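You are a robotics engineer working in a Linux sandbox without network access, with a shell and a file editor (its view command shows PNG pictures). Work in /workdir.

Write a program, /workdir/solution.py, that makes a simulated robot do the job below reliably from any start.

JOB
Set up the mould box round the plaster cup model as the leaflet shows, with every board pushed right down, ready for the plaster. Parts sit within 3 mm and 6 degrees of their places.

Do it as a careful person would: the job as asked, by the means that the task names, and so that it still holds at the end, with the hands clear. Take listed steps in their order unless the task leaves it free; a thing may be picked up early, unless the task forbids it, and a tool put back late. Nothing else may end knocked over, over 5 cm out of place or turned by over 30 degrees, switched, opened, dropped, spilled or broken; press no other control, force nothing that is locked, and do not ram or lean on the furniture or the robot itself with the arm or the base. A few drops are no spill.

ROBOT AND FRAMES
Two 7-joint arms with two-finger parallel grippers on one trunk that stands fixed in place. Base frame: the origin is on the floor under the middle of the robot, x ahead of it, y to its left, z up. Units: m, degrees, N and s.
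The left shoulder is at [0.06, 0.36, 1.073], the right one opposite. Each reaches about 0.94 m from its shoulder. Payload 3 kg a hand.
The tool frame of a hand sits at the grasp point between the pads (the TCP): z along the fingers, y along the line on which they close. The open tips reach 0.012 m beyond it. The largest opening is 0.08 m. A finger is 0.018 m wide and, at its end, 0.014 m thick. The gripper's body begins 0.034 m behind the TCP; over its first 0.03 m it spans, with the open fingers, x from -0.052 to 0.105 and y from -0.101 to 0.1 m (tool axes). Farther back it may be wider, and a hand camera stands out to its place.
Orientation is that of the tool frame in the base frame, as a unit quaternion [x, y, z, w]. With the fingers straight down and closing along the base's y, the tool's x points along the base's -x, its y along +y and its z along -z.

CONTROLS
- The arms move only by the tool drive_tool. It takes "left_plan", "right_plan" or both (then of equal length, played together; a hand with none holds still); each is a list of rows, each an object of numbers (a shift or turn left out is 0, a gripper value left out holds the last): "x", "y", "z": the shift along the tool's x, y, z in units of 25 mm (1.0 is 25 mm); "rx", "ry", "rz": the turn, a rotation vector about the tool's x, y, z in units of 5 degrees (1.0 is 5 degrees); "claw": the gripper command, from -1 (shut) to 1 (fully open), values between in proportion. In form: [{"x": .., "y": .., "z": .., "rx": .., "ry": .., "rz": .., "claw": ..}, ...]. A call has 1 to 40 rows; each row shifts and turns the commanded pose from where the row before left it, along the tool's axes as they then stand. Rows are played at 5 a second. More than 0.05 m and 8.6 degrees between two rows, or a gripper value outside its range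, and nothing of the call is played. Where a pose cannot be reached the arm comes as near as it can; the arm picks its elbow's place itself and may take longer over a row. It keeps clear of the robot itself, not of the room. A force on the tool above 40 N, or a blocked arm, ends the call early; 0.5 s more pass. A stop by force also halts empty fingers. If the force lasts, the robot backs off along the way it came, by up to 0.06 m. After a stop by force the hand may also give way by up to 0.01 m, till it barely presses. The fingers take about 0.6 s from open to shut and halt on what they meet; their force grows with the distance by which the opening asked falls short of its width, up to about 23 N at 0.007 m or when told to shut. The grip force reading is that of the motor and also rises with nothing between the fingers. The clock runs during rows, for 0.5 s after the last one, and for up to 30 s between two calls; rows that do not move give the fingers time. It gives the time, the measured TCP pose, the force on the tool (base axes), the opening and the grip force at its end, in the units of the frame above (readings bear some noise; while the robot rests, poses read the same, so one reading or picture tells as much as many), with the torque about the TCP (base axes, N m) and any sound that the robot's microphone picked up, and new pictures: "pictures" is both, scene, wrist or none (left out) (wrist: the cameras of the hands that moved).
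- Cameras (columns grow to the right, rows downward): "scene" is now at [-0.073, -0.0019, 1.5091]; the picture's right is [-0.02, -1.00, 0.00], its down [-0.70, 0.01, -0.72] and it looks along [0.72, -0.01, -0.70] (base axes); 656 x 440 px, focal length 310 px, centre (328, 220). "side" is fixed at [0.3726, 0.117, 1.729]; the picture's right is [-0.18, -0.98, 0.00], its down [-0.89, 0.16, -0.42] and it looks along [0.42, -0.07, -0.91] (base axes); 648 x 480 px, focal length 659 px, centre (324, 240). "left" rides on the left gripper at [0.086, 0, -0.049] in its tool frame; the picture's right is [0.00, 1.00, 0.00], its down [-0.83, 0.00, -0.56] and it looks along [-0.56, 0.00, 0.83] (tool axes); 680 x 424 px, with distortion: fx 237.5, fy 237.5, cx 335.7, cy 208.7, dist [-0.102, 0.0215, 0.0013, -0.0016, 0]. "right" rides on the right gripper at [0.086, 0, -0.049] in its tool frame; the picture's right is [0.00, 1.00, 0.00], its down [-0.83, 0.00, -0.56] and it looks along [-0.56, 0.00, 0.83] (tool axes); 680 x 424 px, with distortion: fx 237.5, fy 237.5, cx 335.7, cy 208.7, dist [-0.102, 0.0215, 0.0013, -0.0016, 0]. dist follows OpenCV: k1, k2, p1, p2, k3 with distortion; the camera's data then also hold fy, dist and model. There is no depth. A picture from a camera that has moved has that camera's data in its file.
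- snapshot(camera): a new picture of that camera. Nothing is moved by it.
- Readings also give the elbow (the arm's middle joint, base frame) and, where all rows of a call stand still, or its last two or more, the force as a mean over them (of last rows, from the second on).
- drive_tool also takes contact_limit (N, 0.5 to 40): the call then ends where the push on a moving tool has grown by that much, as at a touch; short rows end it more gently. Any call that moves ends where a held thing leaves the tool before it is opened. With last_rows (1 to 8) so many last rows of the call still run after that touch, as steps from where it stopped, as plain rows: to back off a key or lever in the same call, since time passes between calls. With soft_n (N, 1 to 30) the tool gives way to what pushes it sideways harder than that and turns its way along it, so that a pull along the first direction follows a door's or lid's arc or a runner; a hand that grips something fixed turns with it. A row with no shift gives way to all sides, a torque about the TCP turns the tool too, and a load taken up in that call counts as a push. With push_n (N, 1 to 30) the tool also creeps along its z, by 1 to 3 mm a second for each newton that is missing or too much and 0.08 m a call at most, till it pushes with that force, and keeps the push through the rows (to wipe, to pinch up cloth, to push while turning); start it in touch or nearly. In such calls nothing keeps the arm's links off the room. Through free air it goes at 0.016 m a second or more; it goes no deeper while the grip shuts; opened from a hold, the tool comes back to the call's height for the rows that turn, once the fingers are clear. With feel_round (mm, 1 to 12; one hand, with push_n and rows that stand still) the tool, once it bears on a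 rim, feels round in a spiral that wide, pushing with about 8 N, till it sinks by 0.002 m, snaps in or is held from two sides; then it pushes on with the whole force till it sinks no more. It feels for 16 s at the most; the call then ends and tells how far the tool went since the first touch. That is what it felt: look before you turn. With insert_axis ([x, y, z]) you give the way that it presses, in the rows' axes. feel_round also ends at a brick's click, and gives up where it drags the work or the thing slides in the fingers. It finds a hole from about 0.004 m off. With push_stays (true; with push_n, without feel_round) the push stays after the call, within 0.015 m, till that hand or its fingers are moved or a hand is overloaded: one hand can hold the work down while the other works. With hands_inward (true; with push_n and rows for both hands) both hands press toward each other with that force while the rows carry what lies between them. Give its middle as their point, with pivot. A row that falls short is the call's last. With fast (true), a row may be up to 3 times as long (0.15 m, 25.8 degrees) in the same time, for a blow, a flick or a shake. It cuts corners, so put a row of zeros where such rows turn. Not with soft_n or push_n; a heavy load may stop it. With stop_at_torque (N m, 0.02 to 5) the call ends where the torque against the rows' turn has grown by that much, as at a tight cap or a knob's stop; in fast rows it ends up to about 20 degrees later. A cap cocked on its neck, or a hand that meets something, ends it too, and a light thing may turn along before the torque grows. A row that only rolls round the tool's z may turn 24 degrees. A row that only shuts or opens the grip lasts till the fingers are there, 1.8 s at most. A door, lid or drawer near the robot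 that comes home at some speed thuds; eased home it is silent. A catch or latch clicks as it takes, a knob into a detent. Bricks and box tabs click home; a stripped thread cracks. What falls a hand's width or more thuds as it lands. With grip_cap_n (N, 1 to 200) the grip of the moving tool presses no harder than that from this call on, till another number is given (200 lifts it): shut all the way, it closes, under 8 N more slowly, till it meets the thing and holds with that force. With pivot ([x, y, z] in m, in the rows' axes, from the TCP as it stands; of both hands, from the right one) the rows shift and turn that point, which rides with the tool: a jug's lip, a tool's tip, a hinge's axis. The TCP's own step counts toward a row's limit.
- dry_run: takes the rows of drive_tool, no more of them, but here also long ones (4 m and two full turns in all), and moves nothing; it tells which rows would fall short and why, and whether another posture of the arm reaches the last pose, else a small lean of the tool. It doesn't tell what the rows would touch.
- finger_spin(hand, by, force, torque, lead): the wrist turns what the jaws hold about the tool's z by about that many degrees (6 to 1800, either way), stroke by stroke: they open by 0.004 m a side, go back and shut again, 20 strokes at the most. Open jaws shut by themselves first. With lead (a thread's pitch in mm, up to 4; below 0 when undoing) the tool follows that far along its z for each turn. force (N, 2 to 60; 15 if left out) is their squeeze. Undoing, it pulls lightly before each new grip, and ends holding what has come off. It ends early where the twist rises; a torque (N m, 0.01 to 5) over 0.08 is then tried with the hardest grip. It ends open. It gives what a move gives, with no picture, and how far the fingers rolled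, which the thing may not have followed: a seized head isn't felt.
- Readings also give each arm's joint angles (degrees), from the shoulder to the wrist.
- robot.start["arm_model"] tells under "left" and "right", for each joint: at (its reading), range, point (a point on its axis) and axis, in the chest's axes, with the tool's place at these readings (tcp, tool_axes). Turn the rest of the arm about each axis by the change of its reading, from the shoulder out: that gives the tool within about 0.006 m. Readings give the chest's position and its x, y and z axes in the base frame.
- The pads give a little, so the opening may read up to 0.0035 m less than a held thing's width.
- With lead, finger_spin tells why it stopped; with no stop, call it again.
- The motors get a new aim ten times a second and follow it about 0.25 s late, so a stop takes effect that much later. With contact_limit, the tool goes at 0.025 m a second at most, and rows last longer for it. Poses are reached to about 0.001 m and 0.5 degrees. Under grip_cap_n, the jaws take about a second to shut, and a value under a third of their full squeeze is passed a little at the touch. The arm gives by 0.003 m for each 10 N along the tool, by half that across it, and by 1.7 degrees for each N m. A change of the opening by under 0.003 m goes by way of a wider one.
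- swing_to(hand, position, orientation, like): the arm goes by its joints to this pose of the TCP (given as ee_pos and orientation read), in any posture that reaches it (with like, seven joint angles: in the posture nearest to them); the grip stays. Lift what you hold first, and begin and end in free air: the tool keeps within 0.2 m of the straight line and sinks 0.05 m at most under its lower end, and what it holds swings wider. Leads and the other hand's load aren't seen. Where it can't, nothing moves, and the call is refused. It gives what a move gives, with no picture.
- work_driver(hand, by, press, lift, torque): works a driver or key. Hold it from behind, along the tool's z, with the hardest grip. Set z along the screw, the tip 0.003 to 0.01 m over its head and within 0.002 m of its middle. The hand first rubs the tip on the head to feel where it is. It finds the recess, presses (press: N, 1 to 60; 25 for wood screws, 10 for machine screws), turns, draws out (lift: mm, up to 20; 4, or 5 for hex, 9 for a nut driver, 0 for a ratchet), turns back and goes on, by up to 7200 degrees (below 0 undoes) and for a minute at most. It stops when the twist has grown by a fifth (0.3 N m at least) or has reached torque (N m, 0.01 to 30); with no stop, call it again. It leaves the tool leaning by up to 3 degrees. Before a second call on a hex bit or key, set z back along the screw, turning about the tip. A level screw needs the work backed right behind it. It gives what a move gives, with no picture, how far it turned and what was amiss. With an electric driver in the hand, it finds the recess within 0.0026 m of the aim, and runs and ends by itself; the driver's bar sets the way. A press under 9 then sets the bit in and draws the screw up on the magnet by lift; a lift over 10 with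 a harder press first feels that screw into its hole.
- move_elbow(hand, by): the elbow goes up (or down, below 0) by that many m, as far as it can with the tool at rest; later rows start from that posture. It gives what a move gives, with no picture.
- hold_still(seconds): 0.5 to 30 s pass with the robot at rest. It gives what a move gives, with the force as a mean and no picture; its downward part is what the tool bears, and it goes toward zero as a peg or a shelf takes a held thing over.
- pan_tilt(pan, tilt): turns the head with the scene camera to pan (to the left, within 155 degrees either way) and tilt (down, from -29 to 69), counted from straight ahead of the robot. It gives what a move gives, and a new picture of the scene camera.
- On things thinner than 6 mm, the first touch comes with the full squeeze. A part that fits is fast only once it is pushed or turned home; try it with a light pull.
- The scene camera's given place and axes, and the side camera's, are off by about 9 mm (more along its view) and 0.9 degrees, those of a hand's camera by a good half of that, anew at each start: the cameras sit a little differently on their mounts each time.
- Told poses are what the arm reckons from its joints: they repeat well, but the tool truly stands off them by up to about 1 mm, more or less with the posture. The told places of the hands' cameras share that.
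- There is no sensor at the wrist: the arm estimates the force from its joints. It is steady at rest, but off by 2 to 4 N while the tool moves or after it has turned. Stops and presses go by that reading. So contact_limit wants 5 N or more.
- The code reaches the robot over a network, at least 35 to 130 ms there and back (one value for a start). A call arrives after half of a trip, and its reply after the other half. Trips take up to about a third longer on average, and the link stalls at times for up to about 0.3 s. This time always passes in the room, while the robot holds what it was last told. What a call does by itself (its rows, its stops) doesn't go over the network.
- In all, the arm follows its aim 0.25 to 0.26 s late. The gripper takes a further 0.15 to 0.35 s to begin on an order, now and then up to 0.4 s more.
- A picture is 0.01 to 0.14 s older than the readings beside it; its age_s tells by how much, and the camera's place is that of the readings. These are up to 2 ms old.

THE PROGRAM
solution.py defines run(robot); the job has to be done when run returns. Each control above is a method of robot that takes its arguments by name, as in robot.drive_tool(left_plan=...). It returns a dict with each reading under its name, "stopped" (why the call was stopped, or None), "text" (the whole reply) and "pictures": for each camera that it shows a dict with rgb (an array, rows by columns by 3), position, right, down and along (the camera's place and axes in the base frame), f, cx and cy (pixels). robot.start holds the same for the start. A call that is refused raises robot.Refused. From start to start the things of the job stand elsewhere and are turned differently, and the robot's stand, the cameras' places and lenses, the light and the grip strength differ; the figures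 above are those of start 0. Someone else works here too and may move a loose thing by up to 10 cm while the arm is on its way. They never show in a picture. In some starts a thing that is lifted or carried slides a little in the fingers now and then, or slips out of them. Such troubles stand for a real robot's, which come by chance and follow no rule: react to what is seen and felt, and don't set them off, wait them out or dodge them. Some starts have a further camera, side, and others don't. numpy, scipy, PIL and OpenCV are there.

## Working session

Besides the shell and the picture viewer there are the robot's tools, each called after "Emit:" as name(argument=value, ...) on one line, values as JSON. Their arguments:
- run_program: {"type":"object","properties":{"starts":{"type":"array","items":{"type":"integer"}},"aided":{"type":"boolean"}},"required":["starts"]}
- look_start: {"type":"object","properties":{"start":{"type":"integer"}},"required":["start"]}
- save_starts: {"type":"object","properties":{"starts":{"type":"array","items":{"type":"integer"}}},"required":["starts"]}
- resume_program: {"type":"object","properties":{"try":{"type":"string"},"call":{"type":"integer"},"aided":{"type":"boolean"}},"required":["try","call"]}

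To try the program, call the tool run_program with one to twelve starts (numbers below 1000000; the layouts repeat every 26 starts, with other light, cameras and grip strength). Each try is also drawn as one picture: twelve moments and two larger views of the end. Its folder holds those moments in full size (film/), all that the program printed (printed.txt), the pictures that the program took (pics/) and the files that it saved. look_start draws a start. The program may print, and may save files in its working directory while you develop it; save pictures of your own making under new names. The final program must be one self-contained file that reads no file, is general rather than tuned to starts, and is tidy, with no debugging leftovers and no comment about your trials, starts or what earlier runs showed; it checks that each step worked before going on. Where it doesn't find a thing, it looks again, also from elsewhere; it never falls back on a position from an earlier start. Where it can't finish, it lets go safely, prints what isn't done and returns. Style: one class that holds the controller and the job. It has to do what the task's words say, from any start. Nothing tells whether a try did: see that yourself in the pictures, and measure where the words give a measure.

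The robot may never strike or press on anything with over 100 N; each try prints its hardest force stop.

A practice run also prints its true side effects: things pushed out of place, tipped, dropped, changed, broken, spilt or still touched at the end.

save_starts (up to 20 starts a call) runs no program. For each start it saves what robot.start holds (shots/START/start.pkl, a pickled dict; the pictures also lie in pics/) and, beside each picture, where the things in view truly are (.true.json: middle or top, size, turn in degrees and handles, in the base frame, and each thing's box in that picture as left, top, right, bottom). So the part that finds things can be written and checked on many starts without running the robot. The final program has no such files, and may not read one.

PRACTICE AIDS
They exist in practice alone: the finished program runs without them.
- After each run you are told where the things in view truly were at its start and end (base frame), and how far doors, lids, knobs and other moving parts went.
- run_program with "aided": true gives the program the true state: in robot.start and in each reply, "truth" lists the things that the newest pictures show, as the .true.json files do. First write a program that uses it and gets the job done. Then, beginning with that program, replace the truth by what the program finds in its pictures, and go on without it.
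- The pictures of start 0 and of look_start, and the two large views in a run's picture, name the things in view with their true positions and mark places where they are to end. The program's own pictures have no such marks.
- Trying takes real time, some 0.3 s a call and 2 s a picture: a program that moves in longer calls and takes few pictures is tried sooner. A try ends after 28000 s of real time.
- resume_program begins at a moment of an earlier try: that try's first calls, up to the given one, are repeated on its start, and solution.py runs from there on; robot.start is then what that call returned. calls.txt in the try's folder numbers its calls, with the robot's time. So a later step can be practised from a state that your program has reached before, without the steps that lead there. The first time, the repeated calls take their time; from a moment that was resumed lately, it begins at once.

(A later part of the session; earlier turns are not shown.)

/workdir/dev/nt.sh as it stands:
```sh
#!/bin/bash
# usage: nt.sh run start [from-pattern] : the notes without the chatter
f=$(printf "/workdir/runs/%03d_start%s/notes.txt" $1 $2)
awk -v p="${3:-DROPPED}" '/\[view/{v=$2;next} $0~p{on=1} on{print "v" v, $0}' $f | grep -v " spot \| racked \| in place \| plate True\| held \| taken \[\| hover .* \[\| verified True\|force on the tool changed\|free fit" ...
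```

Emit:
run_program(starts=[152,153,154,155,156,157,158,159,160,161,162,174])

```text
start 152: the program ran to its end; ended at 695 s after 506 calls; force stops 0; side effects: none; picture: runs/018_start152/film.png
truly, at the start (base frame, m): casting plate middle [0.792, 0.087, 0.769], turned -83.0 degrees; mould key middle [0.735, 0.221, 0.748], turned -88.0 degrees; mould key middle [0.852, 0.278, 0.748], turned -50.0 degrees; mould key middle [0.756, 0.263, 0.748], turned -120.0 degrees; mould key middle [0.923, 0.255, 0.748], turned -127.0 degrees; pouring collar middle [0.604, 0.211, 0.746], turned -84.0 degrees; plaster cup model middle [0.635, 0.123, 0.766], turned -102.0 degrees; foot ring middle [0.638, -0.015, 0.745], turned -117.0 degrees; pale cottle board middle [0.72, -0.12, 0.788], turned -11.0 degrees; dark cottle board middle [0.713, -0.156, 0.788], turned -11.0 degrees; pale cottle board middle [0.707, -0.193, 0.788], turned -11.0 degrees; dark cottle board middle [0.7, -0.229, 0.788], turned -11.0 degrees; bridge bar middle [0.727, -0.084, 0.763], turned -11.0 degrees; colour pot middle [0.715, 0.392, 0.75], turned -84.0 degrees; board rack middle [0.713, -0.156, 0.751], turned -101.0 degrees; brown mailer right inner wall middle [0.697, 0.484, 0.741], turned to 0.0 degrees (shut 90.0, open 0.0)
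truly, at the end (base frame, m): casting plate middle [0.659, 0.046, 0.769], turned -77.0 degrees; mould key middle [0.632, 0.002, 0.772], turned -88.0 degrees; mould key middle [0.704, 0.019, 0.772], turned -67.0 degrees; mould key middle [0.687, 0.091, 0.772], turned -137.0 degrees; mould key middle [0.615, 0.074, 0.772], turned 112.0 degrees; pouring collar middle [0.659, 0.046, 0.77], turned -85.0 degrees; plaster cup model middle [0.659, 0.046, 0.802], turned -120.0 degrees; foot ring middle [0.659, 0.046, 0.826], turned -103.0 degrees; pale cottle board middle [0.717, 0.06, 0.801], turned 103.0 degrees; dark cottle board middle [0.673, -0.011, 0.801], turned 13.0 degrees; pale cottle board middle [0.601, 0.033, 0.801], turned 103.0 degrees; dark cottle board middle [0.646, 0.104, 0.802], turned 13.0 degrees; bridge bar middle [0.659, 0.047, 0.849], turned -77.0 degrees; brown mailer right front ear middle [0.616, 0.547, 0.741], turned to -0.0 degrees (shut 90.0, open 0.0); colour pot middle [0.715, 0.392, 0.75], turned -84.0 degrees; brown mailer right inner wall middle [0.697, 0.484, 0.741], turned to 0.0 degrees (shut 90.0, open 0.0)
truly, parts that move: brown mailer right inner wall turns from 90 (shut) to 0 (open) degrees: 0 at the start, 0 to 0 on the way, 0 at the end; brown mailer right front ear turns from 90 (shut) to 0 (open) degrees: -0 at the start, -0 to -0 on the way, -0 at the end; brown mailer right lid wing turns from 90 (shut) to 0 (open) degrees: 0 at the start, 0 to 0 on the way, 0 at the end

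start 153: the program ran to its end; ended at 586 s after 425 calls; force stops 0; side effects: none; picture: runs/018_start153/film.png
truly, at the start (base frame, m): casting plate middle [0.814, 0.094, 0.769], turned -95.0 degrees; mould key middle [0.771, 0.279, 0.748], turned -99.0 degrees; mould key middle [0.849, 0.279, 0.748], turned -92.0 degrees; mould key middle [0.826, 0.226, 0.748], turned -94.0 degrees; mould key middle [0.885, 0.242, 0.748], turned -94.0 degrees; pouring collar middle [0.657, 0.232, 0.746], turned -56.0 degrees; plaster cup model middle [0.623, 0.104, 0.766], turned -51.0 degrees; foot ring middle [0.607, 0.028, 0.745], turned -93.0 degrees; pale cottle board middle [0.791, -0.099, 0.788], turned 10.0 degrees; dark cottle board middle [0.797, -0.136, 0.788], turned 10.0 degrees; pale cottle board middle [0.804, -0.172, 0.788], turned 10.0 degrees; dark cottle board middle [0.811, -0.208, 0.788], turned 10.0 degrees; bridge bar middle [0.784, -0.063, 0.763], turned 10.0 degrees; colour pot middle [0.715, 0.392, 0.75], turned -84.0 degrees; brown mailer right inner wall middle [0.697, 0.484, 0.741], turned to 0.0 degrees (shut 90.0, open 0.0); brown mailer right front ear middle [0.616, 0.547, 0.741], turned to -0.0 degrees (shut 90.0, open 0.0)
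truly, at the end (base frame, m): casting plate middle [0.663, 0.065, 0.769], turned -102.0 degrees; mould key middle [0.692, 0.021, 0.772], turned -125.0 degrees; mould key middle [0.619, 0.036, 0.772], turned -164.0 degrees; mould key middle [0.707, 0.094, 0.772], turned -136.0 degrees; mould key middle [0.635, 0.109, 0.772], turned -152.0 degrees; pouring collar middle [0.664, 0.065, 0.77], turned -82.0 degrees; plaster cup model middle [0.664, 0.065, 0.802], turned -87.0 degrees; foot ring middle [0.664, 0.065, 0.826], turned -114.0 degrees; pale cottle board middle [0.722, 0.053, 0.801], turned 78.0 degrees; dark cottle board middle [0.651, 0.007, 0.801], turned -12.0 degrees; pale cottle board middle [0.605, 0.078, 0.801], turned 78.0 degrees; dark cottle board middle [0.676, 0.123, 0.801], turned -12.0 degrees; bridge bar middle [0.664, 0.065, 0.849], turned -102.0 degrees; brown mailer right front ear middle [0.616, 0.547, 0.741], turned to -0.0 degrees (shut 90.0, open 0.0); colour pot middle [0.715, 0.392, 0.75], turned -84.0 degrees; brown mailer right inner wall middle [0.697, 0.484, 0.741], turned to 0.0 degrees (shut 90.0, open 0.0)
truly, parts that move: brown mailer right inner wall turns from 90 (shut) to 0 (open) degrees: 0 at the start, 0 to 0 on the way, 0 at the end; brown mailer right front ear turns from 90 (shut) to 0 (open) degrees: -0 at the start, -0 to -0 on the way, -0 at the end

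start 154: the program ran to its end; ended at 646 s after 475 calls; force stops 0; side effects: none; picture: runs/018_start154/film.png
truly, at the start (base frame, m): casting plate middle [0.791, 0.059, 0.769], turned -98.0 degrees; mould key middle [0.679, 0.215, 0.748], turned -80.0 degrees; mould key middle [0.801, 0.246, 0.748], turned -111.0 degrees; mould key middle [0.756, 0.244, 0.748], turned -55.0 degrees; mould key middle [0.872, 0.288, 0.748], turned -126.0 degrees; pouring collar middle [0.725, 0.305, 0.746], turned -87.0 degrees; plaster cup model middle [0.601, 0.124, 0.766], turned -82.0 degrees; foot ring middle [0.611, 0.024, 0.745], turned -110.0 degrees; pale cottle board middle [0.798, -0.119, 0.788], turned 5.0 degrees; dark cottle board middle [0.801, -0.155, 0.788], turned 5.0 degrees; pale cottle board middle [0.804, -0.192, 0.788], turned 5.0 degrees; dark cottle board middle [0.807, -0.229, 0.788], turned 5.0 degrees; bridge bar middle [0.795, -0.082, 0.763], turned 5.0 degrees; colour pot middle [0.715, 0.392, 0.75], turned -84.0 degrees; board rack middle [0.801, -0.155, 0.751], turned -85.0 degrees; brown mailer right inner wall middle [0.697, 0.484, 0.741], turned to 0.0 degrees (shut 90.0, open 0.0)
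truly, at the end (base frame, m): casting plate middle [0.67, 0.053, 0.769], turned -102.0 degrees; mould key middle [0.626, 0.025, 0.772], turned -108.0 degrees; mould key middle [0.698, 0.009, 0.772], turned -137.0 degrees; mould key middle [0.714, 0.082, 0.772], turned -98.0 degrees; mould key middle [0.642, 0.097, 0.772], turned 160.0 degrees; pouring collar middle [0.67, 0.053, 0.77], turned -129.0 degrees; plaster cup model middle [0.67, 0.053, 0.802], turned -104.0 degrees; foot ring middle [0.67, 0.054, 0.826], turned -162.0 degrees; pale cottle board middle [0.728, 0.041, 0.801], turned 78.0 degrees; dark cottle board middle [0.657, -0.005, 0.801], turned -12.0 degrees; pale cottle board middle [0.611, 0.066, 0.801], turned 78.0 degrees; dark cottle board middle [0.682, 0.111, 0.802], turned -12.0 degrees; bridge bar middle [0.669, 0.053, 0.849], turned 78.0 degrees; brown mailer right front ear middle [0.616, 0.547, 0.741], turned to -0.0 degrees (shut 90.0, open 0.0); colour pot middle [0.715, 0.392, 0.75], turned -84.0 degrees; brown mailer right inner wall middle [0.697, 0.484, 0.741], turned to 0.0 degrees (shut 90.0, open 0.0)
truly, parts that move: brown mailer right inner wall turns from 90 (shut) to 0 (open) degrees: 0 at the start, 0 to 0 on the way, 0 at the end; brown mailer right front ear turns from 90 (shut) to 0 (open) degrees: -0 at the start, -0 to -0 on the way, -0 at the end

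start 155: the program ran to its end; ended at 672 s after 482 calls; force stops 0; side effects: none; picture: runs/018_start155/film.png
truly, at the start (base frame, m): casting plate middle [0.813, 0.083, 0.769], turned -80.0 degrees; mould key middle [0.673, 0.225, 0.748], turned -78.0 degrees; mould key middle [0.786, 0.252, 0.748], turned -124.0 degrees; mould key middle [0.864, 0.232, 0.748], turned -99.0 degrees; mould key middle [0.844, 0.281, 0.748], turned -98.0 degrees; pouring collar middle [0.671, 0.287, 0.746], turned -76.0 degrees; plaster cup model middle [0.623, 0.116, 0.766], turned -103.0 degrees; foot ring middle [0.621, 0.03, 0.745], turned -100.0 degrees; pale cottle board middle [0.749, -0.118, 0.788], turned -29.0 degrees; dark cottle board middle [0.731, -0.15, 0.788], turned -29.0 degrees; pale cottle board middle [0.713, -0.183, 0.788], turned -29.0 degrees; dark cottle board middle [0.696, -0.215, 0.788], turned -29.0 degrees; bridge bar middle [0.767, -0.085, 0.763], turned -29.0 degrees; colour pot middle [0.715, 0.392, 0.75], turned -84.0 degrees; brown mailer right inner wall middle [0.697, 0.484, 0.741], turned to 0.0 degrees (shut 90.0, open 0.0); board rack middle [0.731, -0.15, 0.751], turned -119.0 degrees
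truly, at the end (base frame, m): casting plate middle [0.664, 0.056, 0.769], turned -85.0 degrees; mould key middle [0.704, 0.022, 0.772], turned -88.0 degrees; mould key middle [0.698, 0.096, 0.772], turned -151.0 degrees; mould key middle [0.624, 0.09, 0.772], turned -156.0 degrees; mould key middle [0.629, 0.016, 0.772], turned -152.0 degrees; pouring collar middle [0.664, 0.056, 0.77], turned -99.0 degrees; plaster cup model middle [0.663, 0.056, 0.802], turned -164.0 degrees; foot ring middle [0.664, 0.056, 0.826], turned -71.0 degrees; pale cottle board middle [0.723, 0.061, 0.801], turned -85.0 degrees; dark cottle board middle [0.669, -0.003, 0.802], turned -175.0 degrees; pale cottle board middle [0.605, 0.051, 0.801], turned 95.0 degrees; dark cottle board middle [0.659, 0.115, 0.802], turned 5.0 degrees; bridge bar middle [0.664, 0.056, 0.849], turned -85.0 degrees; brown mailer right front ear middle [0.616, 0.547, 0.741], turned to -0.0 degrees (shut 90.0, open 0.0); colour pot middle [0.715, 0.392, 0.75], turned -84.0 degrees; brown mailer right inner wall middle [0.697, 0.484, 0.741], turned to 0.0 degrees (shut 90.0, open 0.0)
truly, parts that move: brown mailer right inner wall turns from 90 (shut) to 0 (open) degrees: 0 at the start, 0 to 0 on the way, 0 at the end; brown mailer right front ear turns from 90 (shut) to 0 (open) degrees: -0 at the start, -0 to -0 on the way, -0 at the end

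start 156: the program ran to its end; ended at 636 s after 449 calls; force stops 0; side effects: none; picture: runs/018_start156/film.png
truly, at the start (base frame, m): casting plate middle [0.782, 0.047, 0.769], turned -91.0 degrees; mould key middle [0.647, 0.167, 0.748], turned -118.0 degrees; mould key middle [0.78, 0.175, 0.748], turned -90.0 degrees; mould key middle [0.853, 0.247, 0.748], turned -115.0 degrees; mould key middle [0.818, 0.172, 0.748], turned -67.0 degrees; pouring collar middle [0.761, 0.304, 0.746], turned -82.0 degrees; plaster cup model middle [0.622, 0.101, 0.766], turned -95.0 degrees; foot ring middle [0.63, 0.022, 0.745], turned -92.0 degrees; pale cottle board middle [0.758, -0.116, 0.788], turned -2.0 degrees; dark cottle board middle [0.757, -0.153, 0.788], turned -2.0 degrees; pale cottle board middle [0.755, -0.19, 0.788], turned -2.0 degrees; dark cottle board middle [0.754, -0.227, 0.788], turned -2.0 degrees; bridge bar middle [0.759, -0.079, 0.763], turned -2.0 degrees; board rack middle [0.757, -0.153, 0.751], turned -92.0 degrees; colour pot middle [0.715, 0.392, 0.75], turned -84.0 degrees; colour pot middle [0.805, 0.39, 0.75], turned -84.0 degrees
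truly, at the end (base frame, m): casting plate middle [0.668, 0.046, 0.769], turned -92.0 degrees; mould key middle [0.705, 0.009, 0.772], turned -105.0 degrees; mould key middle [0.631, 0.011, 0.772], turned -116.0 degrees; mould key middle [0.707, 0.082, 0.772], turned -161.0 degrees; mould key middle [0.633, 0.085, 0.772], turned -53.0 degrees; pouring collar middle [0.669, 0.046, 0.77], turned -113.0 degrees; plaster cup model middle [0.668, 0.046, 0.802], turned -125.0 degrees; foot ring middle [0.669, 0.046, 0.826], turned -137.0 degrees; pale cottle board middle [0.728, 0.045, 0.801], turned 88.0 degrees; dark cottle board middle [0.666, -0.013, 0.801], turned -2.0 degrees; pale cottle board middle [0.609, 0.049, 0.801], turned 88.0 degrees; dark cottle board middle [0.67, 0.106, 0.801], turned -2.0 degrees; bridge bar middle [0.668, 0.046, 0.849], turned -92.0 degrees; brown mailer right front ear middle [0.616, 0.547, 0.741], turned to -0.0 degrees (shut 90.0, open 0.0); colour pot middle [0.715, 0.392, 0.75], turned -84.0 degrees; brown mailer right inner wall middle [0.697, 0.484, 0.741], turned to 0.0 degrees (shut 90.0, open 0.0)
truly, parts that move: brown mailer right inner wall turns from 90 (shut) to 0 (open) degrees: 0 at the start, 0 to 0 on the way, 0 at the end; brown mailer right front ear turns from 90 (shut) to 0 (open) degrees: -0 at the start, -0 to -0 on the way, -0 at the end

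start 157: the program ran to its end; ended at 635 s after 463 calls; force stops 0; side effects: none; picture: runs/018_start157/film.png
truly, at the start (base frame, m): casting plate middle [0.79, 0.072, 0.769], turned -101.0 degrees; mould key middle [0.719, 0.254, 0.748], turned -71.0 degrees; mould key middle [0.86, 0.272, 0.748], turned -127.0 degrees; mould key middle [0.727, 0.212, 0.748], turned -98.0 degrees; mould key middle [0.885, 0.213, 0.748], turned -73.0 degrees; pouring collar middle [0.599, 0.184, 0.746], turned -87.0 degrees; plaster cup model middle [0.629, 0.106, 0.766], turned -80.0 degrees; foot ring middle [0.618, -0.041, 0.745], turned -75.0 degrees; pale cottle board middle [0.729, -0.121, 0.788], turned -8.0 degrees; dark cottle board middle [0.723, -0.157, 0.788], turned -8.0 degrees; pale cottle board middle [0.718, -0.194, 0.788], turned -8.0 degrees; dark cottle board middle [0.713, -0.23, 0.788], turned -8.0 degrees; bridge bar middle [0.734, -0.084, 0.763], turned -8.0 degrees; board rack middle [0.723, -0.157, 0.751], turned -98.0 degrees; colour pot middle [0.715, 0.392, 0.75], turned -84.0 degrees; colour pot middle [0.805, 0.39, 0.75], turned -84.0 degrees
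truly, at the end (base frame, m): casting plate middle [0.668, 0.059, 0.769], turned -106.0 degrees; mould key middle [0.694, 0.013, 0.772], turned -86.0 degrees; mould key middle [0.623, 0.034, 0.772], turned 128.0 degrees; mould key middle [0.715, 0.084, 0.772], turned -100.0 degrees; mould key middle [0.644, 0.105, 0.772], turned -138.0 degrees; pouring collar middle [0.669, 0.059, 0.77], turned -118.0 degrees; plaster cup model middle [0.668, 0.059, 0.802], turned -121.0 degrees; foot ring middle [0.669, 0.059, 0.826], turned -74.0 degrees; pale cottle board middle [0.726, 0.043, 0.801], turned 74.0 degrees; dark cottle board middle [0.652, 0.002, 0.801], turned 164.0 degrees; pale cottle board middle [0.611, 0.076, 0.801], turned 74.0 degrees; dark cottle board middle [0.686, 0.116, 0.802], turned -16.0 degrees; bridge bar middle [0.669, 0.059, 0.849], turned -106.0 degrees; brown mailer right front ear middle [0.616, 0.547, 0.741], turned to -0.0 degrees (shut 90.0, open 0.0); colour pot middle [0.715, 0.392, 0.75], turned -84.0 degrees; brown mailer right inner wall middle [0.697, 0.484, 0.741], turned to 0.0 degrees (shut 90.0, open 0.0)
truly, parts that move: brown mailer right inner wall turns from 90 (shut) to 0 (open) degrees: 0 at the start, 0 to 0 on the way, 0 at the end; brown mailer right front ear turns from 90 (shut) to 0 (open) degrees: -0 at the start, -0 to -0 on the way, -0 at the end

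start 158: the program ran to its end; ended at 694 s after 378 calls; force stops 0; side effects: none; picture: runs/018_start158/film.png
truly, at the start (base frame, m): casting plate middle [0.796, 0.081, 0.769], turned -105.0 degrees; mould key middle [0.781, 0.281, 0.748], turned -117.0 degrees; mould key middle [0.722, 0.252, 0.748], turned -91.0 degrees; mould key middle [0.836, 0.238, 0.748], turned -86.0 degrees; mould key middle [0.781, 0.234, 0.748], turned -103.0 degrees; pouring collar middle [0.627, 0.173, 0.746], turned -82.0 degrees; plaster cup model middle [0.61, 0.086, 0.766], turned -90.0 degrees; foot ring middle [0.622, -0.024, 0.745], turned -112.0 degrees; pale cottle board middle [0.816, -0.12, 0.788], turned 3.0 degrees; dark cottle board middle [0.818, -0.157, 0.788], turned 3.0 degrees; pale cottle board middle [0.82, -0.194, 0.788], turned 3.0 degrees; dark cottle board middle [0.822, -0.231, 0.788], turned 3.0 degrees; bridge bar middle [0.814, -0.083, 0.763], turned 3.0 degrees; colour pot middle [0.715, 0.392, 0.75], turned -84.0 degrees; brown mailer right inner wall middle [0.697, 0.484, 0.741], turned to 0.0 degrees (shut 90.0, open 0.0); brown mailer right front ear middle [0.616, 0.547, 0.741], turned to -0.0 degrees (shut 90.0, open 0.0)
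truly, at the end (base frame, m): casting plate middle [0.749, 0.099, 0.769], turned -104.0 degrees; mould key middle [0.703, 0.072, 0.772], turned -177.0 degrees; mould key middle [0.793, 0.126, 0.772], turned -135.0 degrees; mould key middle [0.722, 0.144, 0.772], turned -84.0 degrees; mould key middle [0.776, 0.054, 0.772], turned -117.0 degrees; pouring collar middle [0.749, 0.099, 0.77], turned -126.0 degrees; plaster cup model middle [0.655, 0.087, 0.79], turned -82.0 degrees; foot ring middle [0.622, -0.024, 0.745], turned -112.0 degrees; pale cottle board middle [0.816, -0.12, 0.788], turned 3.0 degrees; dark cottle board middle [0.818, -0.157, 0.788], turned 3.0 degrees; pale cottle board middle [0.82, -0.194, 0.788], turned 3.0 degrees; dark cottle board middle [0.822, -0.231, 0.788], turned 3.0 degrees; bridge bar middle [0.814, -0.083, 0.763], turned 3.0 degrees; brown mailer right front ear middle [0.616, 0.547, 0.741], turned to -0.0 degrees (shut 90.0, open 0.0); colour pot middle [0.715, 0.392, 0.75], turned -84.0 degrees; brown mailer right inner wall middle [0.697, 0.484, 0.741], turned to 0.0 degrees (shut 90.0, open 0.0)
truly, parts that move: brown mailer right inner wall turns from 90 (shut) to 0 (open) degrees: 0 at the start, 0 to 0 on the way, 0 at the end; brown mailer right front ear turns from 90 (shut) to 0 (open) degrees: -0 at the start, -0 to -0 on the way, -0 at the end
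Not finished: the cup model could not be picked up. Not in place: cup model, foot ring, pale board, pale board, dark board, dark board, bridge bar

start 159: the program ran to its end; ended at 560 s after 414 calls; force stops 0; side effects: none; picture: runs/018_start159/film.png
truly, at the start (base frame, m): casting plate middle [0.798, 0.071, 0.769], turned -106.0 degrees; mould key middle [0.728, 0.246, 0.748], turned -92.0 degrees; mould key middle [0.773, 0.235, 0.748], turned -67.0 degrees; mould key middle [0.848, 0.223, 0.748], turned -73.0 degrees; mould key middle [0.855, 0.263, 0.748], turned -119.0 degrees; pouring collar middle [0.727, 0.316, 0.746], turned -113.0 degrees; plaster cup model middle [0.616, 0.092, 0.766], turned -86.0 degrees; foot ring middle [0.627, 0.011, 0.745], turned -64.0 degrees; pale cottle board middle [0.747, -0.116, 0.788], turned 7.0 degrees; dark cottle board middle [0.752, -0.153, 0.788], turned 7.0 degrees; pale cottle board middle [0.756, -0.189, 0.788], turned 7.0 degrees; dark cottle board middle [0.761, -0.226, 0.788], turned 7.0 degrees; bridge bar middle [0.743, -0.079, 0.763], turned 7.0 degrees; colour pot middle [0.715, 0.392, 0.75], turned -84.0 degrees; board rack middle [0.752, -0.153, 0.751], turned -83.0 degrees; brown mailer right inner wall middle [0.697, 0.484, 0.741], turned to 0.0 degrees (shut 90.0, open 0.0)
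truly, at the end (base frame, m): casting plate middle [0.672, 0.056, 0.769], turned -103.0 degrees; mould key middle [0.717, 0.084, 0.772], turned -135.0 degrees; mould key middle [0.7, 0.012, 0.772], turned -75.0 degrees; mould key middle [0.628, 0.028, 0.772], turned -145.0 degrees; mould key middle [0.644, 0.1, 0.772], turned -167.0 degrees; pouring collar middle [0.672, 0.056, 0.77], turned -155.0 degrees; plaster cup model middle [0.671, 0.056, 0.802], turned -125.0 degrees; foot ring middle [0.671, 0.055, 0.826], turned -28.0 degrees; pale cottle board middle [0.73, 0.043, 0.801], turned 77.0 degrees; dark cottle board middle [0.659, -0.002, 0.801], turned -13.0 degrees; pale cottle board middle [0.614, 0.07, 0.801], turned 77.0 degrees; dark cottle board middle [0.685, 0.114, 0.801], turned -13.0 degrees; bridge bar middle [0.672, 0.056, 0.849], turned -103.0 degrees; brown mailer right front ear middle [0.615, 0.547, 0.741], turned to -0.0 degrees (shut 90.0, open 0.0); colour pot middle [0.715, 0.392, 0.75], turned -84.0 degrees; brown mailer right inner wall middle [0.697, 0.484, 0.741], turned to 0.0 degrees (shut 90.0, open 0.0)
truly, parts that move: brown mailer right inner wall turns from 90 (shut) to 0 (open) degrees: 0 at the start, 0 to 0 on the way, 0 at the end; brown mailer right front ear turns from 90 (shut) to 0 (open) degrees: -0 at the start, -0 to -0 on the way, -0 at the end

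start 160: the program ran to its end; ended at 611 s after 457 calls; force stops 0; side effects: none; picture: runs/018_start160/film.png
truly, at the start (base frame, m): casting plate middle [0.807, 0.092, 0.769], turned -84.0 degrees; mould key middle [0.793, 0.28, 0.748], turned -61.0 degrees; mould key middle [0.676, 0.181, 0.748], turned -121.0 degrees; mould key middle [0.746, 0.265, 0.748], turned -72.0 degrees; mould key middle [0.845, 0.226, 0.748], turned -84.0 degrees; pouring collar middle [0.668, 0.276, 0.746], turned -116.0 degrees; plaster cup model middle [0.615, 0.103, 0.766], turned -72.0 degrees; foot ring middle [0.643, -0.054, 0.745], turned -81.0 degrees; pale cottle board middle [0.832, -0.097, 0.788], turned -9.0 degrees; dark cottle board middle [0.826, -0.133, 0.788], turned -9.0 degrees; pale cottle board middle [0.82, -0.17, 0.788], turned -9.0 degrees; dark cottle board middle [0.814, -0.206, 0.788], turned -9.0 degrees; bridge bar middle [0.838, -0.06, 0.763], turned -9.0 degrees; colour pot middle [0.715, 0.392, 0.75], turned -84.0 degrees; colour pot middle [0.805, 0.39, 0.75], turned -84.0 degrees; brown mailer right inner wall middle [0.697, 0.484, 0.741], turned to 0.0 degrees (shut 90.0, open 0.0)
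truly, at the end (base frame, m): casting plate middle [0.661, 0.051, 0.769], turned -85.0 degrees; mould key middle [0.701, 0.018, 0.772], turned -86.0 degrees; mould key middle [0.628, 0.011, 0.772], turned -130.0 degrees; mould key middle [0.695, 0.091, 0.772], turned -97.0 degrees; mould key middle [0.621, 0.085, 0.772], turned -110.0 degrees; pouring collar middle [0.661, 0.051, 0.77], turned -125.0 degrees; plaster cup model middle [0.661, 0.051, 0.802], turned -126.0 degrees; foot ring middle [0.661, 0.051, 0.826], turned -76.0 degrees; pale cottle board middle [0.601, 0.047, 0.801], turned 95.0 degrees; dark cottle board middle [0.666, -0.008, 0.801], turned 5.0 degrees; pale cottle board middle [0.72, 0.057, 0.801], turned 95.0 degrees; dark cottle board middle [0.656, 0.111, 0.801], turned 5.0 degrees; bridge bar middle [0.661, 0.052, 0.849], turned -85.0 degrees; brown mailer right front ear middle [0.616, 0.547, 0.741], turned to -0.0 degrees (shut 90.0, open 0.0); colour pot middle [0.715, 0.392, 0.75], turned -84.0 degrees; brown mailer right inner wall middle [0.697, 0.484, 0.741], turned to 0.0 degrees (shut 90.0, open 0.0)
truly, parts that move: brown mailer right inner wall turns from 90 (shut) to 0 (open) degrees: 0 at the start, 0 to 0 on the way, 0 at the end; brown mailer right front ear turns from 90 (shut) to 0 (open) degrees: -0 at the start, -0 to -0 on the way, -0 at the end

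start 161: the program ran to its end; ended at 634 s after 468 calls; force stops 0; side effects: none; picture: runs/018_start161/film.png
truly, at the start (base frame, m): casting plate middle [0.812, 0.08, 0.769], turned -88.0 degrees; mould key middle [0.642, 0.174, 0.748], turned -104.0 degrees; mould key middle [0.777, 0.206, 0.748], turned -63.0 degrees; mould key middle [0.855, 0.253, 0.748], turned -100.0 degrees; mould key middle [0.904, 0.216, 0.748], turned -107.0 degrees; pouring collar middle [0.65, 0.26, 0.746], turned -87.0 degrees; plaster cup model middle [0.646, 0.095, 0.766], turned -96.0 degrees; foot ring middle [0.634, 0.021, 0.745], turned -96.0 degrees; pale cottle board middle [0.77, -0.114, 0.788], turned 2.0 degrees; dark cottle board middle [0.771, -0.151, 0.788], turned 2.0 degrees; pale cottle board middle [0.772, -0.188, 0.788], turned 2.0 degrees; dark cottle board middle [0.774, -0.225, 0.788], turned 2.0 degrees; bridge bar middle [0.768, -0.077, 0.763], turned 2.0 degrees; board rack middle [0.771, -0.151, 0.751], turned -88.0 degrees; colour pot middle [0.715, 0.392, 0.75], turned -84.0 degrees; colour pot middle [0.805, 0.39, 0.75], turned -84.0 degrees
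truly, at the end (base frame, m): casting plate middle [0.671, 0.047, 0.769], turned -85.0 degrees; mould key middle [0.712, 0.014, 0.772], turned -83.0 degrees; mould key middle [0.705, 0.087, 0.772], turned -58.0 degrees; mould key middle [0.638, 0.007, 0.772], turned -168.0 degrees; mould key middle [0.631, 0.08, 0.772], turned 128.0 degrees; pouring collar middle [0.671, 0.047, 0.77], turned -98.0 degrees; plaster cup model middle [0.671, 0.047, 0.802], turned -137.0 degrees; foot ring middle [0.671, 0.047, 0.826], turned -38.0 degrees; pale cottle board middle [0.73, 0.053, 0.801], turned 95.0 degrees; dark cottle board middle [0.677, -0.012, 0.802], turned 5.0 degrees; pale cottle board middle [0.612, 0.042, 0.801], turned 95.0 degrees; dark cottle board middle [0.666, 0.106, 0.801], turned 5.0 degrees; bridge bar middle [0.671, 0.047, 0.849], turned -85.0 degrees; brown mailer right front ear middle [0.616, 0.547, 0.741], turned to -0.0 degrees (shut 90.0, open 0.0); colour pot middle [0.715, 0.392, 0.75], turned -84.0 degrees; brown mailer right inner wall middle [0.697, 0.484, 0.741], turned to 0.0 degrees (shut 90.0, open 0.0)
truly, parts that move: brown mailer right inner wall turns from 90 (shut) to 0 (open) degrees: 0 at the start, 0 to 0 on the way, 0 at the end; brown mailer right front ear turns from 90 (shut) to 0 (open) degrees: -0 at the start, -0 to -0 on the way, -0 at the end

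start 162: the program ran to its end; ended at 588 s after 427 calls; force stops 0; side effects: none; picture: runs/018_start162/film.png
truly, at the start (base frame, m): casting plate middle [0.8, 0.05, 0.769], turned -91.0 degrees; mould key middle [0.762, 0.285, 0.748], turned -50.0 degrees; mould key middle [0.727, 0.196, 0.748], turned -73.0 degrees; mould key middle [0.837, 0.236, 0.748], turned -85.0 degrees; mould key middle [0.8, 0.171, 0.748], turned -93.0 degrees; pouring collar middle [0.622, 0.23, 0.746], turned -64.0 degrees; plaster cup model middle [0.651, 0.116, 0.766], turned -82.0 degrees; foot ring middle [0.613, 0.034, 0.745], turned -86.0 degrees; pale cottle board middle [0.83, -0.121, 0.788], turned -9.0 degrees; dark cottle board middle [0.824, -0.158, 0.788], turned -9.0 degrees; pale cottle board middle [0.819, -0.194, 0.788], turned -9.0 degrees; dark cottle board middle [0.813, -0.231, 0.788], turned -9.0 degrees; bridge bar middle [0.835, -0.085, 0.763], turned -9.0 degrees; colour pot middle [0.715, 0.392, 0.75], turned -84.0 degrees; colour pot middle [0.805, 0.39, 0.75], turned -84.0 degrees; brown mailer right inner wall middle [0.697, 0.484, 0.741], turned to 0.0 degrees (shut 90.0, open 0.0)
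truly, at the end (base frame, m): casting plate middle [0.673, 0.038, 0.769], turned -100.0 degrees; mould key middle [0.703, -0.004, 0.772], turned -58.0 degrees; mould key middle [0.63, 0.008, 0.772], turned -96.0 degrees; mould key middle [0.716, 0.069, 0.772], turned -110.0 degrees; mould key middle [0.643, 0.081, 0.772], turned -73.0 degrees; pouring collar middle [0.673, 0.038, 0.77], turned -87.0 degrees; plaster cup model middle [0.673, 0.039, 0.802], turned -128.0 degrees; foot ring middle [0.673, 0.038, 0.826], turned -73.0 degrees; pale cottle board middle [0.731, 0.029, 0.801], turned 80.0 degrees; dark cottle board middle [0.663, -0.02, 0.802], turned -10.0 degrees; pale cottle board middle [0.614, 0.049, 0.801], turned 80.0 degrees; dark cottle board middle [0.682, 0.097, 0.801], turned 170.0 degrees; bridge bar middle [0.673, 0.039, 0.849], turned -100.0 degrees; brown mailer right front ear middle [0.615, 0.547, 0.741], turned to -0.0 degrees (shut 90.0, open 0.0); colour pot middle [0.715, 0.392, 0.75], turned -84.0 degrees; brown mailer right inner wall middle [0.697, 0.484, 0.741], turned to 0.0 degrees (shut 90.0, open 0.0)
truly, parts that move: brown mailer right inner wall turns from 90 (shut) to 0 (open) degrees: 0 at the start, 0 to 0 on the way, 0 at the end; brown mailer right front ear turns from 90 (shut) to 0 (open) degrees: -0 at the start, -0 to -0 on the way, -0 at the end

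start 174: the program ran to its end; ended at 548 s after 424 calls; force stops 0; side effects: none; picture: runs/018_start174/film.png
truly, at the start (base frame, m): casting plate middle [0.686, -0.092, 0.769], turned -179.0 degrees; mould key middle [0.877, -0.044, 0.748], turned -160.0 degrees; mould key middle [0.801, 0.03, 0.748], turned 168.0 degrees; mould key middle [0.803, -0.26, 0.748], turned -174.0 degrees; mould key middle [0.814, -0.094, 0.748], turned 154.0 degrees; pouring collar middle [0.874, 0.028, 0.746], turned 172.0 degrees; plaster cup model middle [0.699, 0.066, 0.766], turned -157.0 degrees; foot ring middle [0.585, 0.098, 0.745], turned -175.0 degrees; pale cottle board middle [0.498, -0.022, 0.788], turned -75.0 degrees; dark cottle board middle [0.463, -0.032, 0.788], turned -75.0 degrees; pale cottle board middle [0.427, -0.042, 0.788], turned -75.0 degrees; dark cottle board middle [0.391, -0.052, 0.788], turned -75.0 degrees; bridge bar middle [0.534, -0.012, 0.763], turned -75.0 degrees; mould box leaflet middle [0.65, -0.413, 0.873], turned 180.0 degrees; board rack middle [0.463, -0.032, 0.751], turned -165.0 degrees
truly, at the end (base frame, m): casting plate middle [0.686, -0.092, 0.769], turned -179.0 degrees; mould key middle [0.649, -0.055, 0.772], turned 81.0 degrees; mould key middle [0.724, -0.129, 0.772], turned 18.0 degrees; mould key middle [0.65, -0.13, 0.772], turned -39.0 degrees; mould key middle [0.761, -0.111, 0.773], turned 130.0 degrees; pouring collar middle [0.874, 0.028, 0.746], turned 172.0 degrees; plaster cup model middle [0.699, 0.066, 0.766], turned -157.0 degrees; foot ring middle [0.585, 0.098, 0.745], turned -175.0 degrees; pale cottle board middle [0.498, -0.022, 0.788], turned -75.0 degrees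; dark cottle board middle [0.463, -0.032, 0.788], turned -75.0 degrees; pale cottle board middle [0.427, -0.042, 0.788], turned -75.0 degrees; dark cottle board middle [0.391, -0.052, 0.788], turned -75.0 degrees; bridge bar middle [0.534, -0.012, 0.763], turned -75.0 degrees; mould box leaflet middle [0.65, -0.413, 0.873], turned 180.0 degrees
truly, parts that move: brown mailer right inner wall turns from 90 (shut) to 0 (open) degrees: 0 at the start, 0 to 0 on the way, 0 at the end
Not finished: the mould key could not be picked up. Not in place: mould key, pouring collar, cup model, foot ring, pale board, pale board, dark board, dark board, bridge bar
```

```bash
cd /workdir/dev && ./nt.sh 18 158 "STEP collar" | head -70; echo ==========; ./nt.sh 18 174 "survey" | head -90
```

```text
v48 210 269.1 STEP collar ('left', 0.478, ([-0.000, 0. , 0.015]), 9.999)
v50 217 280.4 grasp collar False [ 0.000 -0.000 -0. ] 0.057
v53 228 294.2 PUSH 0 True 0.000 -0.004 before [-0.000 0.000 0.000] [ 0.324 -0.127 0.344] after [-0.000 0.000] [-1. -1.1 1.4]
v54 231 297.5 STEP cup ('left', 0.009, ([-0. , 0. , 0.02]), 7.016e-15)
v56 238 309.0 grasp cup False [-0.000 -0.000 0.000] 0.051
v62 255 329.2 survey {} [0.748 0.099] []
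v62 255 329.2 STEP cup ('left', 0.010, ([-0. , 0. , 0.02]), 7.016e-15)
v64 263 350.2 grasp cup False [ 0.000 -0.000 0.000] 0.051
v70 280 370.9 stray fits cup [(0.16, 38)]
v70 280 370.9 survey {'cup': 1} [0.748 0.099] []
v75 293 399.0 stray fits cup [(0.08, 37)]
v75 293 399.0 survey {'cup': 1} [0.748 0.098] []
v80 304 435.6 stray fits cup [(0.13, 88)]
v80 304 435.6 survey {'cup': 1} [0.747 0.098] []
v85 315 476.0 stray fits cup [(0.28, 67)]
v85 315 476.0 survey {'cup': 1} [0.747 0.098] []
v90 328 504.0 stray fits cup [(0.05, 26)]
v90 328 504.0 survey {'cup': 1} [0.748 0.099] []
v95 339 546.1 stray fits cup [(0.12, 81)]
v95 339 546.1 survey {'cup': 1} [0.748 0.099] []
v100 351 588.4 stray fits cup [(0.17, 40)]
v100 351 588.4 survey {'cup': 1} [0.748 0.099 ] []
v105 365 618.0 stray fits cup [(0.12, 55)]
v105 365 618.0 survey {'cup': 1} [0.748 0.098] []
v110 376 659.4 stray fits cup [(0.08, 55)]
v110 376 659.4 survey {'cup': 1} [0.748 0.099] []
==========
v14 78 90.4 survey {} [ 0.686 -0.092 ] []
v14 78 90.4 STEP key ('right', 0.417, ([-0. , 0. , 0.014]), 7.016e-15)
v16 96 124.1 grasp key False [0.000 0.000 0.000] 0.018
v17 104 132.7 elbow right -0.060 -0.038 [3.8, 38.7, 14.3, 100.7, -13.4, 42.2, 4.3]
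v17 106 134.8 elbow right -0.052 -0.051 [1.5, 36.9, 19.2, 105.3, -17.5, 40.6, -14.1]
v17 108 137.1 elbow right -0.061 -0.028 [10.9, 34.1, 10.8, 108.5, -9.7, 38.2, -33.0]
v19 116 145.2 PUSH 0 True -0.000 -0.004 before [ 0.000 -0.000 -0.000] [ 0.021 0.054 -0.024] after [-0.000 -0.000] [0. 1.4 1.4]
v20 120 148.8 STEP key ('right', 0.973, ([0.000, 0. , 0.015]), -10.000)
v20 125 155.1 elbow right -0.045 -0.017 [16.4, 45.0, 6.3, 81.3, -12.7, 53.0, -94.9]
v22 136 167.6 grasp key False [-0.000 -0. -0.000] 0.018
v28 173 203.9 stray fits key [(0.88, 210)]
v28 173 203.9 survey {} [ 0.685 -0.092] [('key', ([ 0.756, -0.108, 0.778]), ([-0.467, 0.681, -0.562]))]
v28 177 220.3 elbow right -0.053 -0.053 [13.1, -34.7, -15.1, 150.9, -9.5, 63.3, 5.3]
v28 179 222.8 elbow right -0.053 -0.053 [13.0, -34.9, -15.2, 150.9, -9.5, 63.5, 5.2]
v28 179 222.8 RESCUE key None
v28 179 222.8 STEP key ('right', 2.335, ([0.001 , 0. , 0.016]), -19.999)
v28 181 225.6 elbow right -0.051 -0.051 [14.6, -33.0, -15.3, 149.6, -9.2, 63.4, 2.6]
v30 205 253.7 grasp key False [-0.000 -0.000 0.000] 0.017
v33 223 273.4 PUSH 0 True 0.000 -0.004 before [ 0.000 0.000 -0.000] [-0.189 0.060 0.239] after [-0.000 -0.000] [0.8 0.7 0.5]
v34 233 285.3 elbow right -0.055 -0.014 [13.5, -17.8, -8.1, 137.6, -3.1, 64.6, 0.6]
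v34 234 287.2 RESCUE key None
v34 234 287.2 STEP key ('right', 4.014, ([0.003, 0. , 0.017]), -35.999)
v36 256 314.5 grasp key False [0.000 0.000 0.000] 0.018
v37 264 323.9 elbow right 0.049 0.027 [44.2, 56.1, -15.4, 70.4, -20.9, 71.4, -56.1]
v39 274 334.1 PUSH 0 True -0.000 -0.004 before [0.000 0. 0. ] [ 0.008 0.001 -0.230] after [-0.000 0.000] [0. 0.1 1.5]
v40 285 346.5 ! drive_tool stopped in row 3 (right hand): the arm was blocked; the commanded pose is now th [ 0.449 -0.335 1.065] [31.8, -26.9, -25.8, 143.1, -12.8, 67.1, 4.5]
v40 285 346.5 RESCUE key None
v40 287 348.7 elbow right -0.067 -0.034 [18.7, -24.9, -13.7, 143.3, -6.9, 66.2, -0.6]
v45 307 367.5 stray fits key [(0.83, 200)]
v45 307 367.5 survey {} [ 0.685 -0.092] [('key', ([ 0.765, -0.105, 0.774]), ([ 0.957, -0.278, -0.076]))]
v45 311 385.1 RESCUE key None
v50 333 407.1 stray fits key [(0.87, 208)]
v50 333 407.1 survey {} [ 0.686 -0.092] [('key', ([ 0.757, -0.108, 0.777]), ([ 0.715, -0.418, -0.559]))]
v50 337 426.1 RESCUE key None
v55 358 445.8 stray fits key [(0.9, 215)]
v55 358 445.8 survey {} [ 0.685 -0.092] [('key', ([ 0.758, -0.106, 0.769 ]), ([-0.310, 0.584, 0.749]))]
v55 363 467.0 RESCUE key ('right', 0.966, 0.031, ([-0.000, 0.000, 0.016]), ([-0.257, 0.260, -0.930]))
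v57 379 484.6 inspected 0.663 61 [ 0.000 -0.000 0.004 -0.050 0.127 0.023] 0.005
v57 388 495.3 approached [ 0.006 0.003 -0.009] [-0.935 1.663 2.022]
v57 388 495.3 onward False
v62 420 527.9 stray fits key [(0.85, 203)]
v62 420 527.9 survey {} [ 0.685 -0.092] [('key', ([ 0.757, -0.108, 0.778]), ([-0.635, -0.440, -0.633]))]
v62 424 548.2 RESCUE key None
```

```bash
cd /workdir/dev && awk '/STEP cup/{on=1} on' ../runs/018_start158/notes.txt | head -60 | cut -c1-250; python t14.py 18 158 cup 54 72; cat t14.py vw.py
```

```text
 231  297.5 STEP cup ('left', 0.009839197639830165, ([-0.  ,  0.  ,  0.02]), 7.016709298534876e-15)
      [view 55 call 234]
 234  301.7 hover cup [-0.0001 -0.0004  0.    ]
      [view 56 call 236]
 236  304.0 hover cup [ 0.0002 -0.0002  0.    ]
 238  309.0 grasp cup False [-0.0002 -0.0001  0.0002] 0.0512
      [view 57 call 239]
 239  309.0 taken [ 0.0002 -0.0002  0.    ] 0.5556
 241  312.5   ! drive_tool stopped in row 7 (left hand): the held thing left the tool; the commanded pose i [0.7    0.0931 0.8402] [10.2, 42.6, 14.7, 92.2, -13.5, 47.0, -24.1]
      [view 58 call 247]
      [view 59 call 249]
      [view 60 call 251]
      [view 61 call 253]
      [view 62 call 255]
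 255  329.2 racked dark [ 0.8196 -0.1569] 0.7408
 255  329.2 free fit 0.7458 [-0.0583  0.138 ]
 255  329.2 racked dark [ 0.8236 -0.2306] 0.6957
 255  329.2 free fit 0.6903 [ 0.1892 -0.4169]
 255  329.2 racked bar [ 0.8152 -0.0829] 0.8950
 255  329.2 racked pale [ 0.8172 -0.1199] 0.8282
 255  329.2 racked pale [ 0.8215 -0.1942] 0.8348
 255  329.2 survey {} [0.7484 0.0993] []
 255  329.2 STEP cup ('left', 0.010565885550948841, ([-0.  ,  0.  ,  0.02]), 7.016709298534876e-15)
      [view 63 call 258]
 258  341.7 hover cup [ 0.0002 -0.0004  0.    ]
      [view 64 call 260]
 260  344.1 hover cup [0.0003 0.     0.    ]
 263  350.2 grasp cup False [ 0.0007 -0.0004  0.0006] 0.0517
      [view 65 call 264]
 264  350.2 taken [0.0002 0.0005 0.    ] 0.6364
 266  354.2   ! drive_tool stopped in row 7 (left hand): the held thing left the tool; the commanded pose i [0.6779 0.0908 0.8377] [7.5, 40.8, 18.3, 96.8, -16.4, 45.7, -18.6]
      [view 66 call 272]
      [view 67 call 274]
      [view 68 call 276]
      [view 69 call 278]
      [view 70 call 280]
 280  370.9 racked dark [ 0.8195 -0.1572] 0.7421
 280  370.9 free fit 0.7378 [-0.1287  0.0771]
 280  370.9 racked dark [ 0.8234 -0.231 ] 0.7247
 280  370.9 free fit 0.7304 [ 0.1329 -0.4067]
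 280  370.9 racked bar [ 0.8154 -0.0831] 0.9068
 280  370.9 racked pale [ 0.8171 -0.1202] 0.8245
 280  370.9 racked pale [ 0.8213 -0.1944] 0.8424
 280  370.9 spot [0.8733 0.0075 0.769 ] 13.968039
 280  370.9 spot [0.7639 0.286  0.7648] 13.898718
 280  370.9 spot [ 0.6818 -0.1859  0.7651] 13.890293
 280  370.9 spot [ 0.6659 -0.1635  0.7659] 13.889601
 280  370.9 spot [ 0.6538 -0.182   0.7651] 13.882186
 280  370.9 spot [ 0.6539 -0.153   0.7706] 13.863375
 280  370.9 spot [0.7394 0.2802 0.765 ] 13.862939
 280  370.9 spot [ 0.639  -0.1566  0.7651] 13.836513
 280  370.9 spot [0.7218 0.2759 0.766 ] 13.821964
 280  370.9 spot [ 0.6584 -0.1354  0.7665] 13.819015
 280  370.9 spot [0.7456 0.2891 0.7657] 13.815124
 280  370.9 spot [0.8568 0.0319 0.771 ] 13.813118
 280  370.9 spot [ 0.6666 -0.1148  0.7658] 13.796988
 280  370.9 spot [ 0.6618 -0.1695  0.7758] 13.791425
 280  370.9 spot [0.7276 0.2693 0.7691] 13.787766
 280  370.9 spot [ 0.6697 -0.0989  0.7652] 13.785583
 280  370.9 spot [ 0.6483 -0.1559  0.772 ] 13.777047
from off import *
# truth of a named thing along a log
run,s,name,a,b=sys.argv[1],sys.argv[2],NAME.get(sys.argv[3],sys.argv[3]),int(sys.argv[4]),int(sys.argv[5])
L=Log(run,s)
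for i in range(a,min(b+1,len(L.log))):
    e=L.log[i]; v=e['view']
    print(i,e['call'],v.camera[0],v.tool[:3,3].round(3),[(t['centre'],t['yaw'],t['tilt'],t.get('foot_top_z')) for t in e['truth'] if t['name']==name])
# usage: vw.py run start cols scale idx[@l,t,r,b]...
from off import *
L = Log(sys.argv[1], sys.argv[2]); ims = []
for a in sys.argv[5:]:
    i, _, box = a.partition('@'); im = L.log[int(i)]['view'].rgb
    if box: l, t, r, b = map(int, box.split(',')); im = im[t:b, l:r]
    sc = float(sys.argv[4]); ims.append(label(cv2.resize(im, None, fx=sc, fy=sc, interpolation=cv2.INTER_CUBIC if sc > 1 else cv2.INTER_AREA), i))
save('/tmp/m.png', ims, int(sys.argv[3]))Traceback (most recent call last):
  File "/workdir/dev/t14.py", line 7, in <module>
    print(i,e['call'],v.camera[0],v.tool[:3,3].round(3),[(t['centre'],t['yaw'],t['tilt'],t.get('foot_top_z')) for t in e['truth'] if t['name']==name])
                                                                                                                       ~^^^^^^^^^
TypeError: 'NoneType' object is not iterable
```

```bash
cd /workdir/dev && awk '/STEP key/{n++} n>=2' ../runs/018_start174/notes.txt | head -40 | cut -c1-250; python vw.py 18 158 3 0.8 55 56 57 63 64 65 66 67 68
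```

```text
 120  148.8 STEP key ('right', 0.9732465255375351, ([0.0004, 0.    , 0.0154]), -10.000000000000007)
 125  155.1 elbow right -0.0455 -0.0174 [16.4, 45.0, 6.3, 81.3, -12.7, 53.0, -94.9]
      [view 21 call 130]
 130  159.5 hover key [-0.0009  0.0005  0.    ]
      [view 22 call 134]
 134  163.0 hover key [-0.0001 -0.0001  0.    ]
 136  167.6 grasp key False [-0.0001 -0.     -0.0002] 0.0182
      [view 23 call 137]
 137  167.6 taken [-0.0003  0.     -0.0001] 0.8667
 146  178.9   ! drive_tool stopped in row 3 (right hand): the held thing left the tool; the commanded pose  [ 0.7243 -0.1298  0.8346] [25.7, 50.0, -9.3, 76.7, 8.5, 64.0, -1.0]
      [view 24 call 157]
      [view 25 call 161]
      [view 26 call 165]
      [view 27 call 169]
      [view 28 call 173]
 173  203.9 racked dark [ 0.3909 -0.0514] 0.8026
 173  203.9 racked dark [ 0.462  -0.0313] 0.6876
 173  203.9 free fit 0.7165 [-0.2943  0.2416]
 173  203.9 racked bar [ 0.5334 -0.0119] 0.8032
 173  203.9 racked pale [ 0.4266 -0.0415] 0.8230
 173  203.9 racked pale [ 0.4976 -0.0217] 0.8260
 173  203.9 spot [ 0.7629 -0.1105  0.7706] 1.0546277
 173  203.9 spot [ 0.521  -0.0354  0.7772] 0.6954793
 173  203.9 spot [ 0.5142 -0.0092  0.7792] 0.67403597
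 173  203.9 spot [0.511  0.0011 0.7733] 0.6534201
 173  203.9 spot [ 0.3876 -0.0699  0.7598] 0.36155802
 173  203.9 spot [ 0.3785 -0.0411  0.7613] 0.35907897
 173  203.9 spot [ 0.3912 -0.0855  0.7607] 0.35417107
 173  203.9 stray fits key [(0.88, 210)]
 173  203.9 survey {} [ 0.6858 -0.0924] [('key', ([ 0.7568, -0.1088,  0.7782]), ([-0.4677,  0.6817, -0.5626]))]
 177  220.3 elbow right -0.0530 -0.0531 [13.1, -34.7, -15.1, 150.9, -9.5, 63.3, 5.3]
 179  222.8 elbow right -0.0532 -0.0532 [13.0, -34.9, -15.2, 150.9, -9.5, 63.5, 5.2]
 179  222.8 RESCUE key None
 179  222.8 STEP key ('right', 2.335551824088604, ([0.001 , 0.    , 0.0164]), -19.999999999999996)
 181  225.6 elbow right -0.0513 -0.0513 [14.6, -33.0, -15.3, 149.6, -9.2, 63.4, 2.6]
      [view 29 call 198]
 198  244.9 hover key [0.001  0.0015 0.    ]
      [view 30 call 202]
 202  248.4 hover key [-0.0004 -0.0001  0.    ]
 205  253.7 grasp key False [-0.0005 -0.0003  0.0005] 0.0178
```

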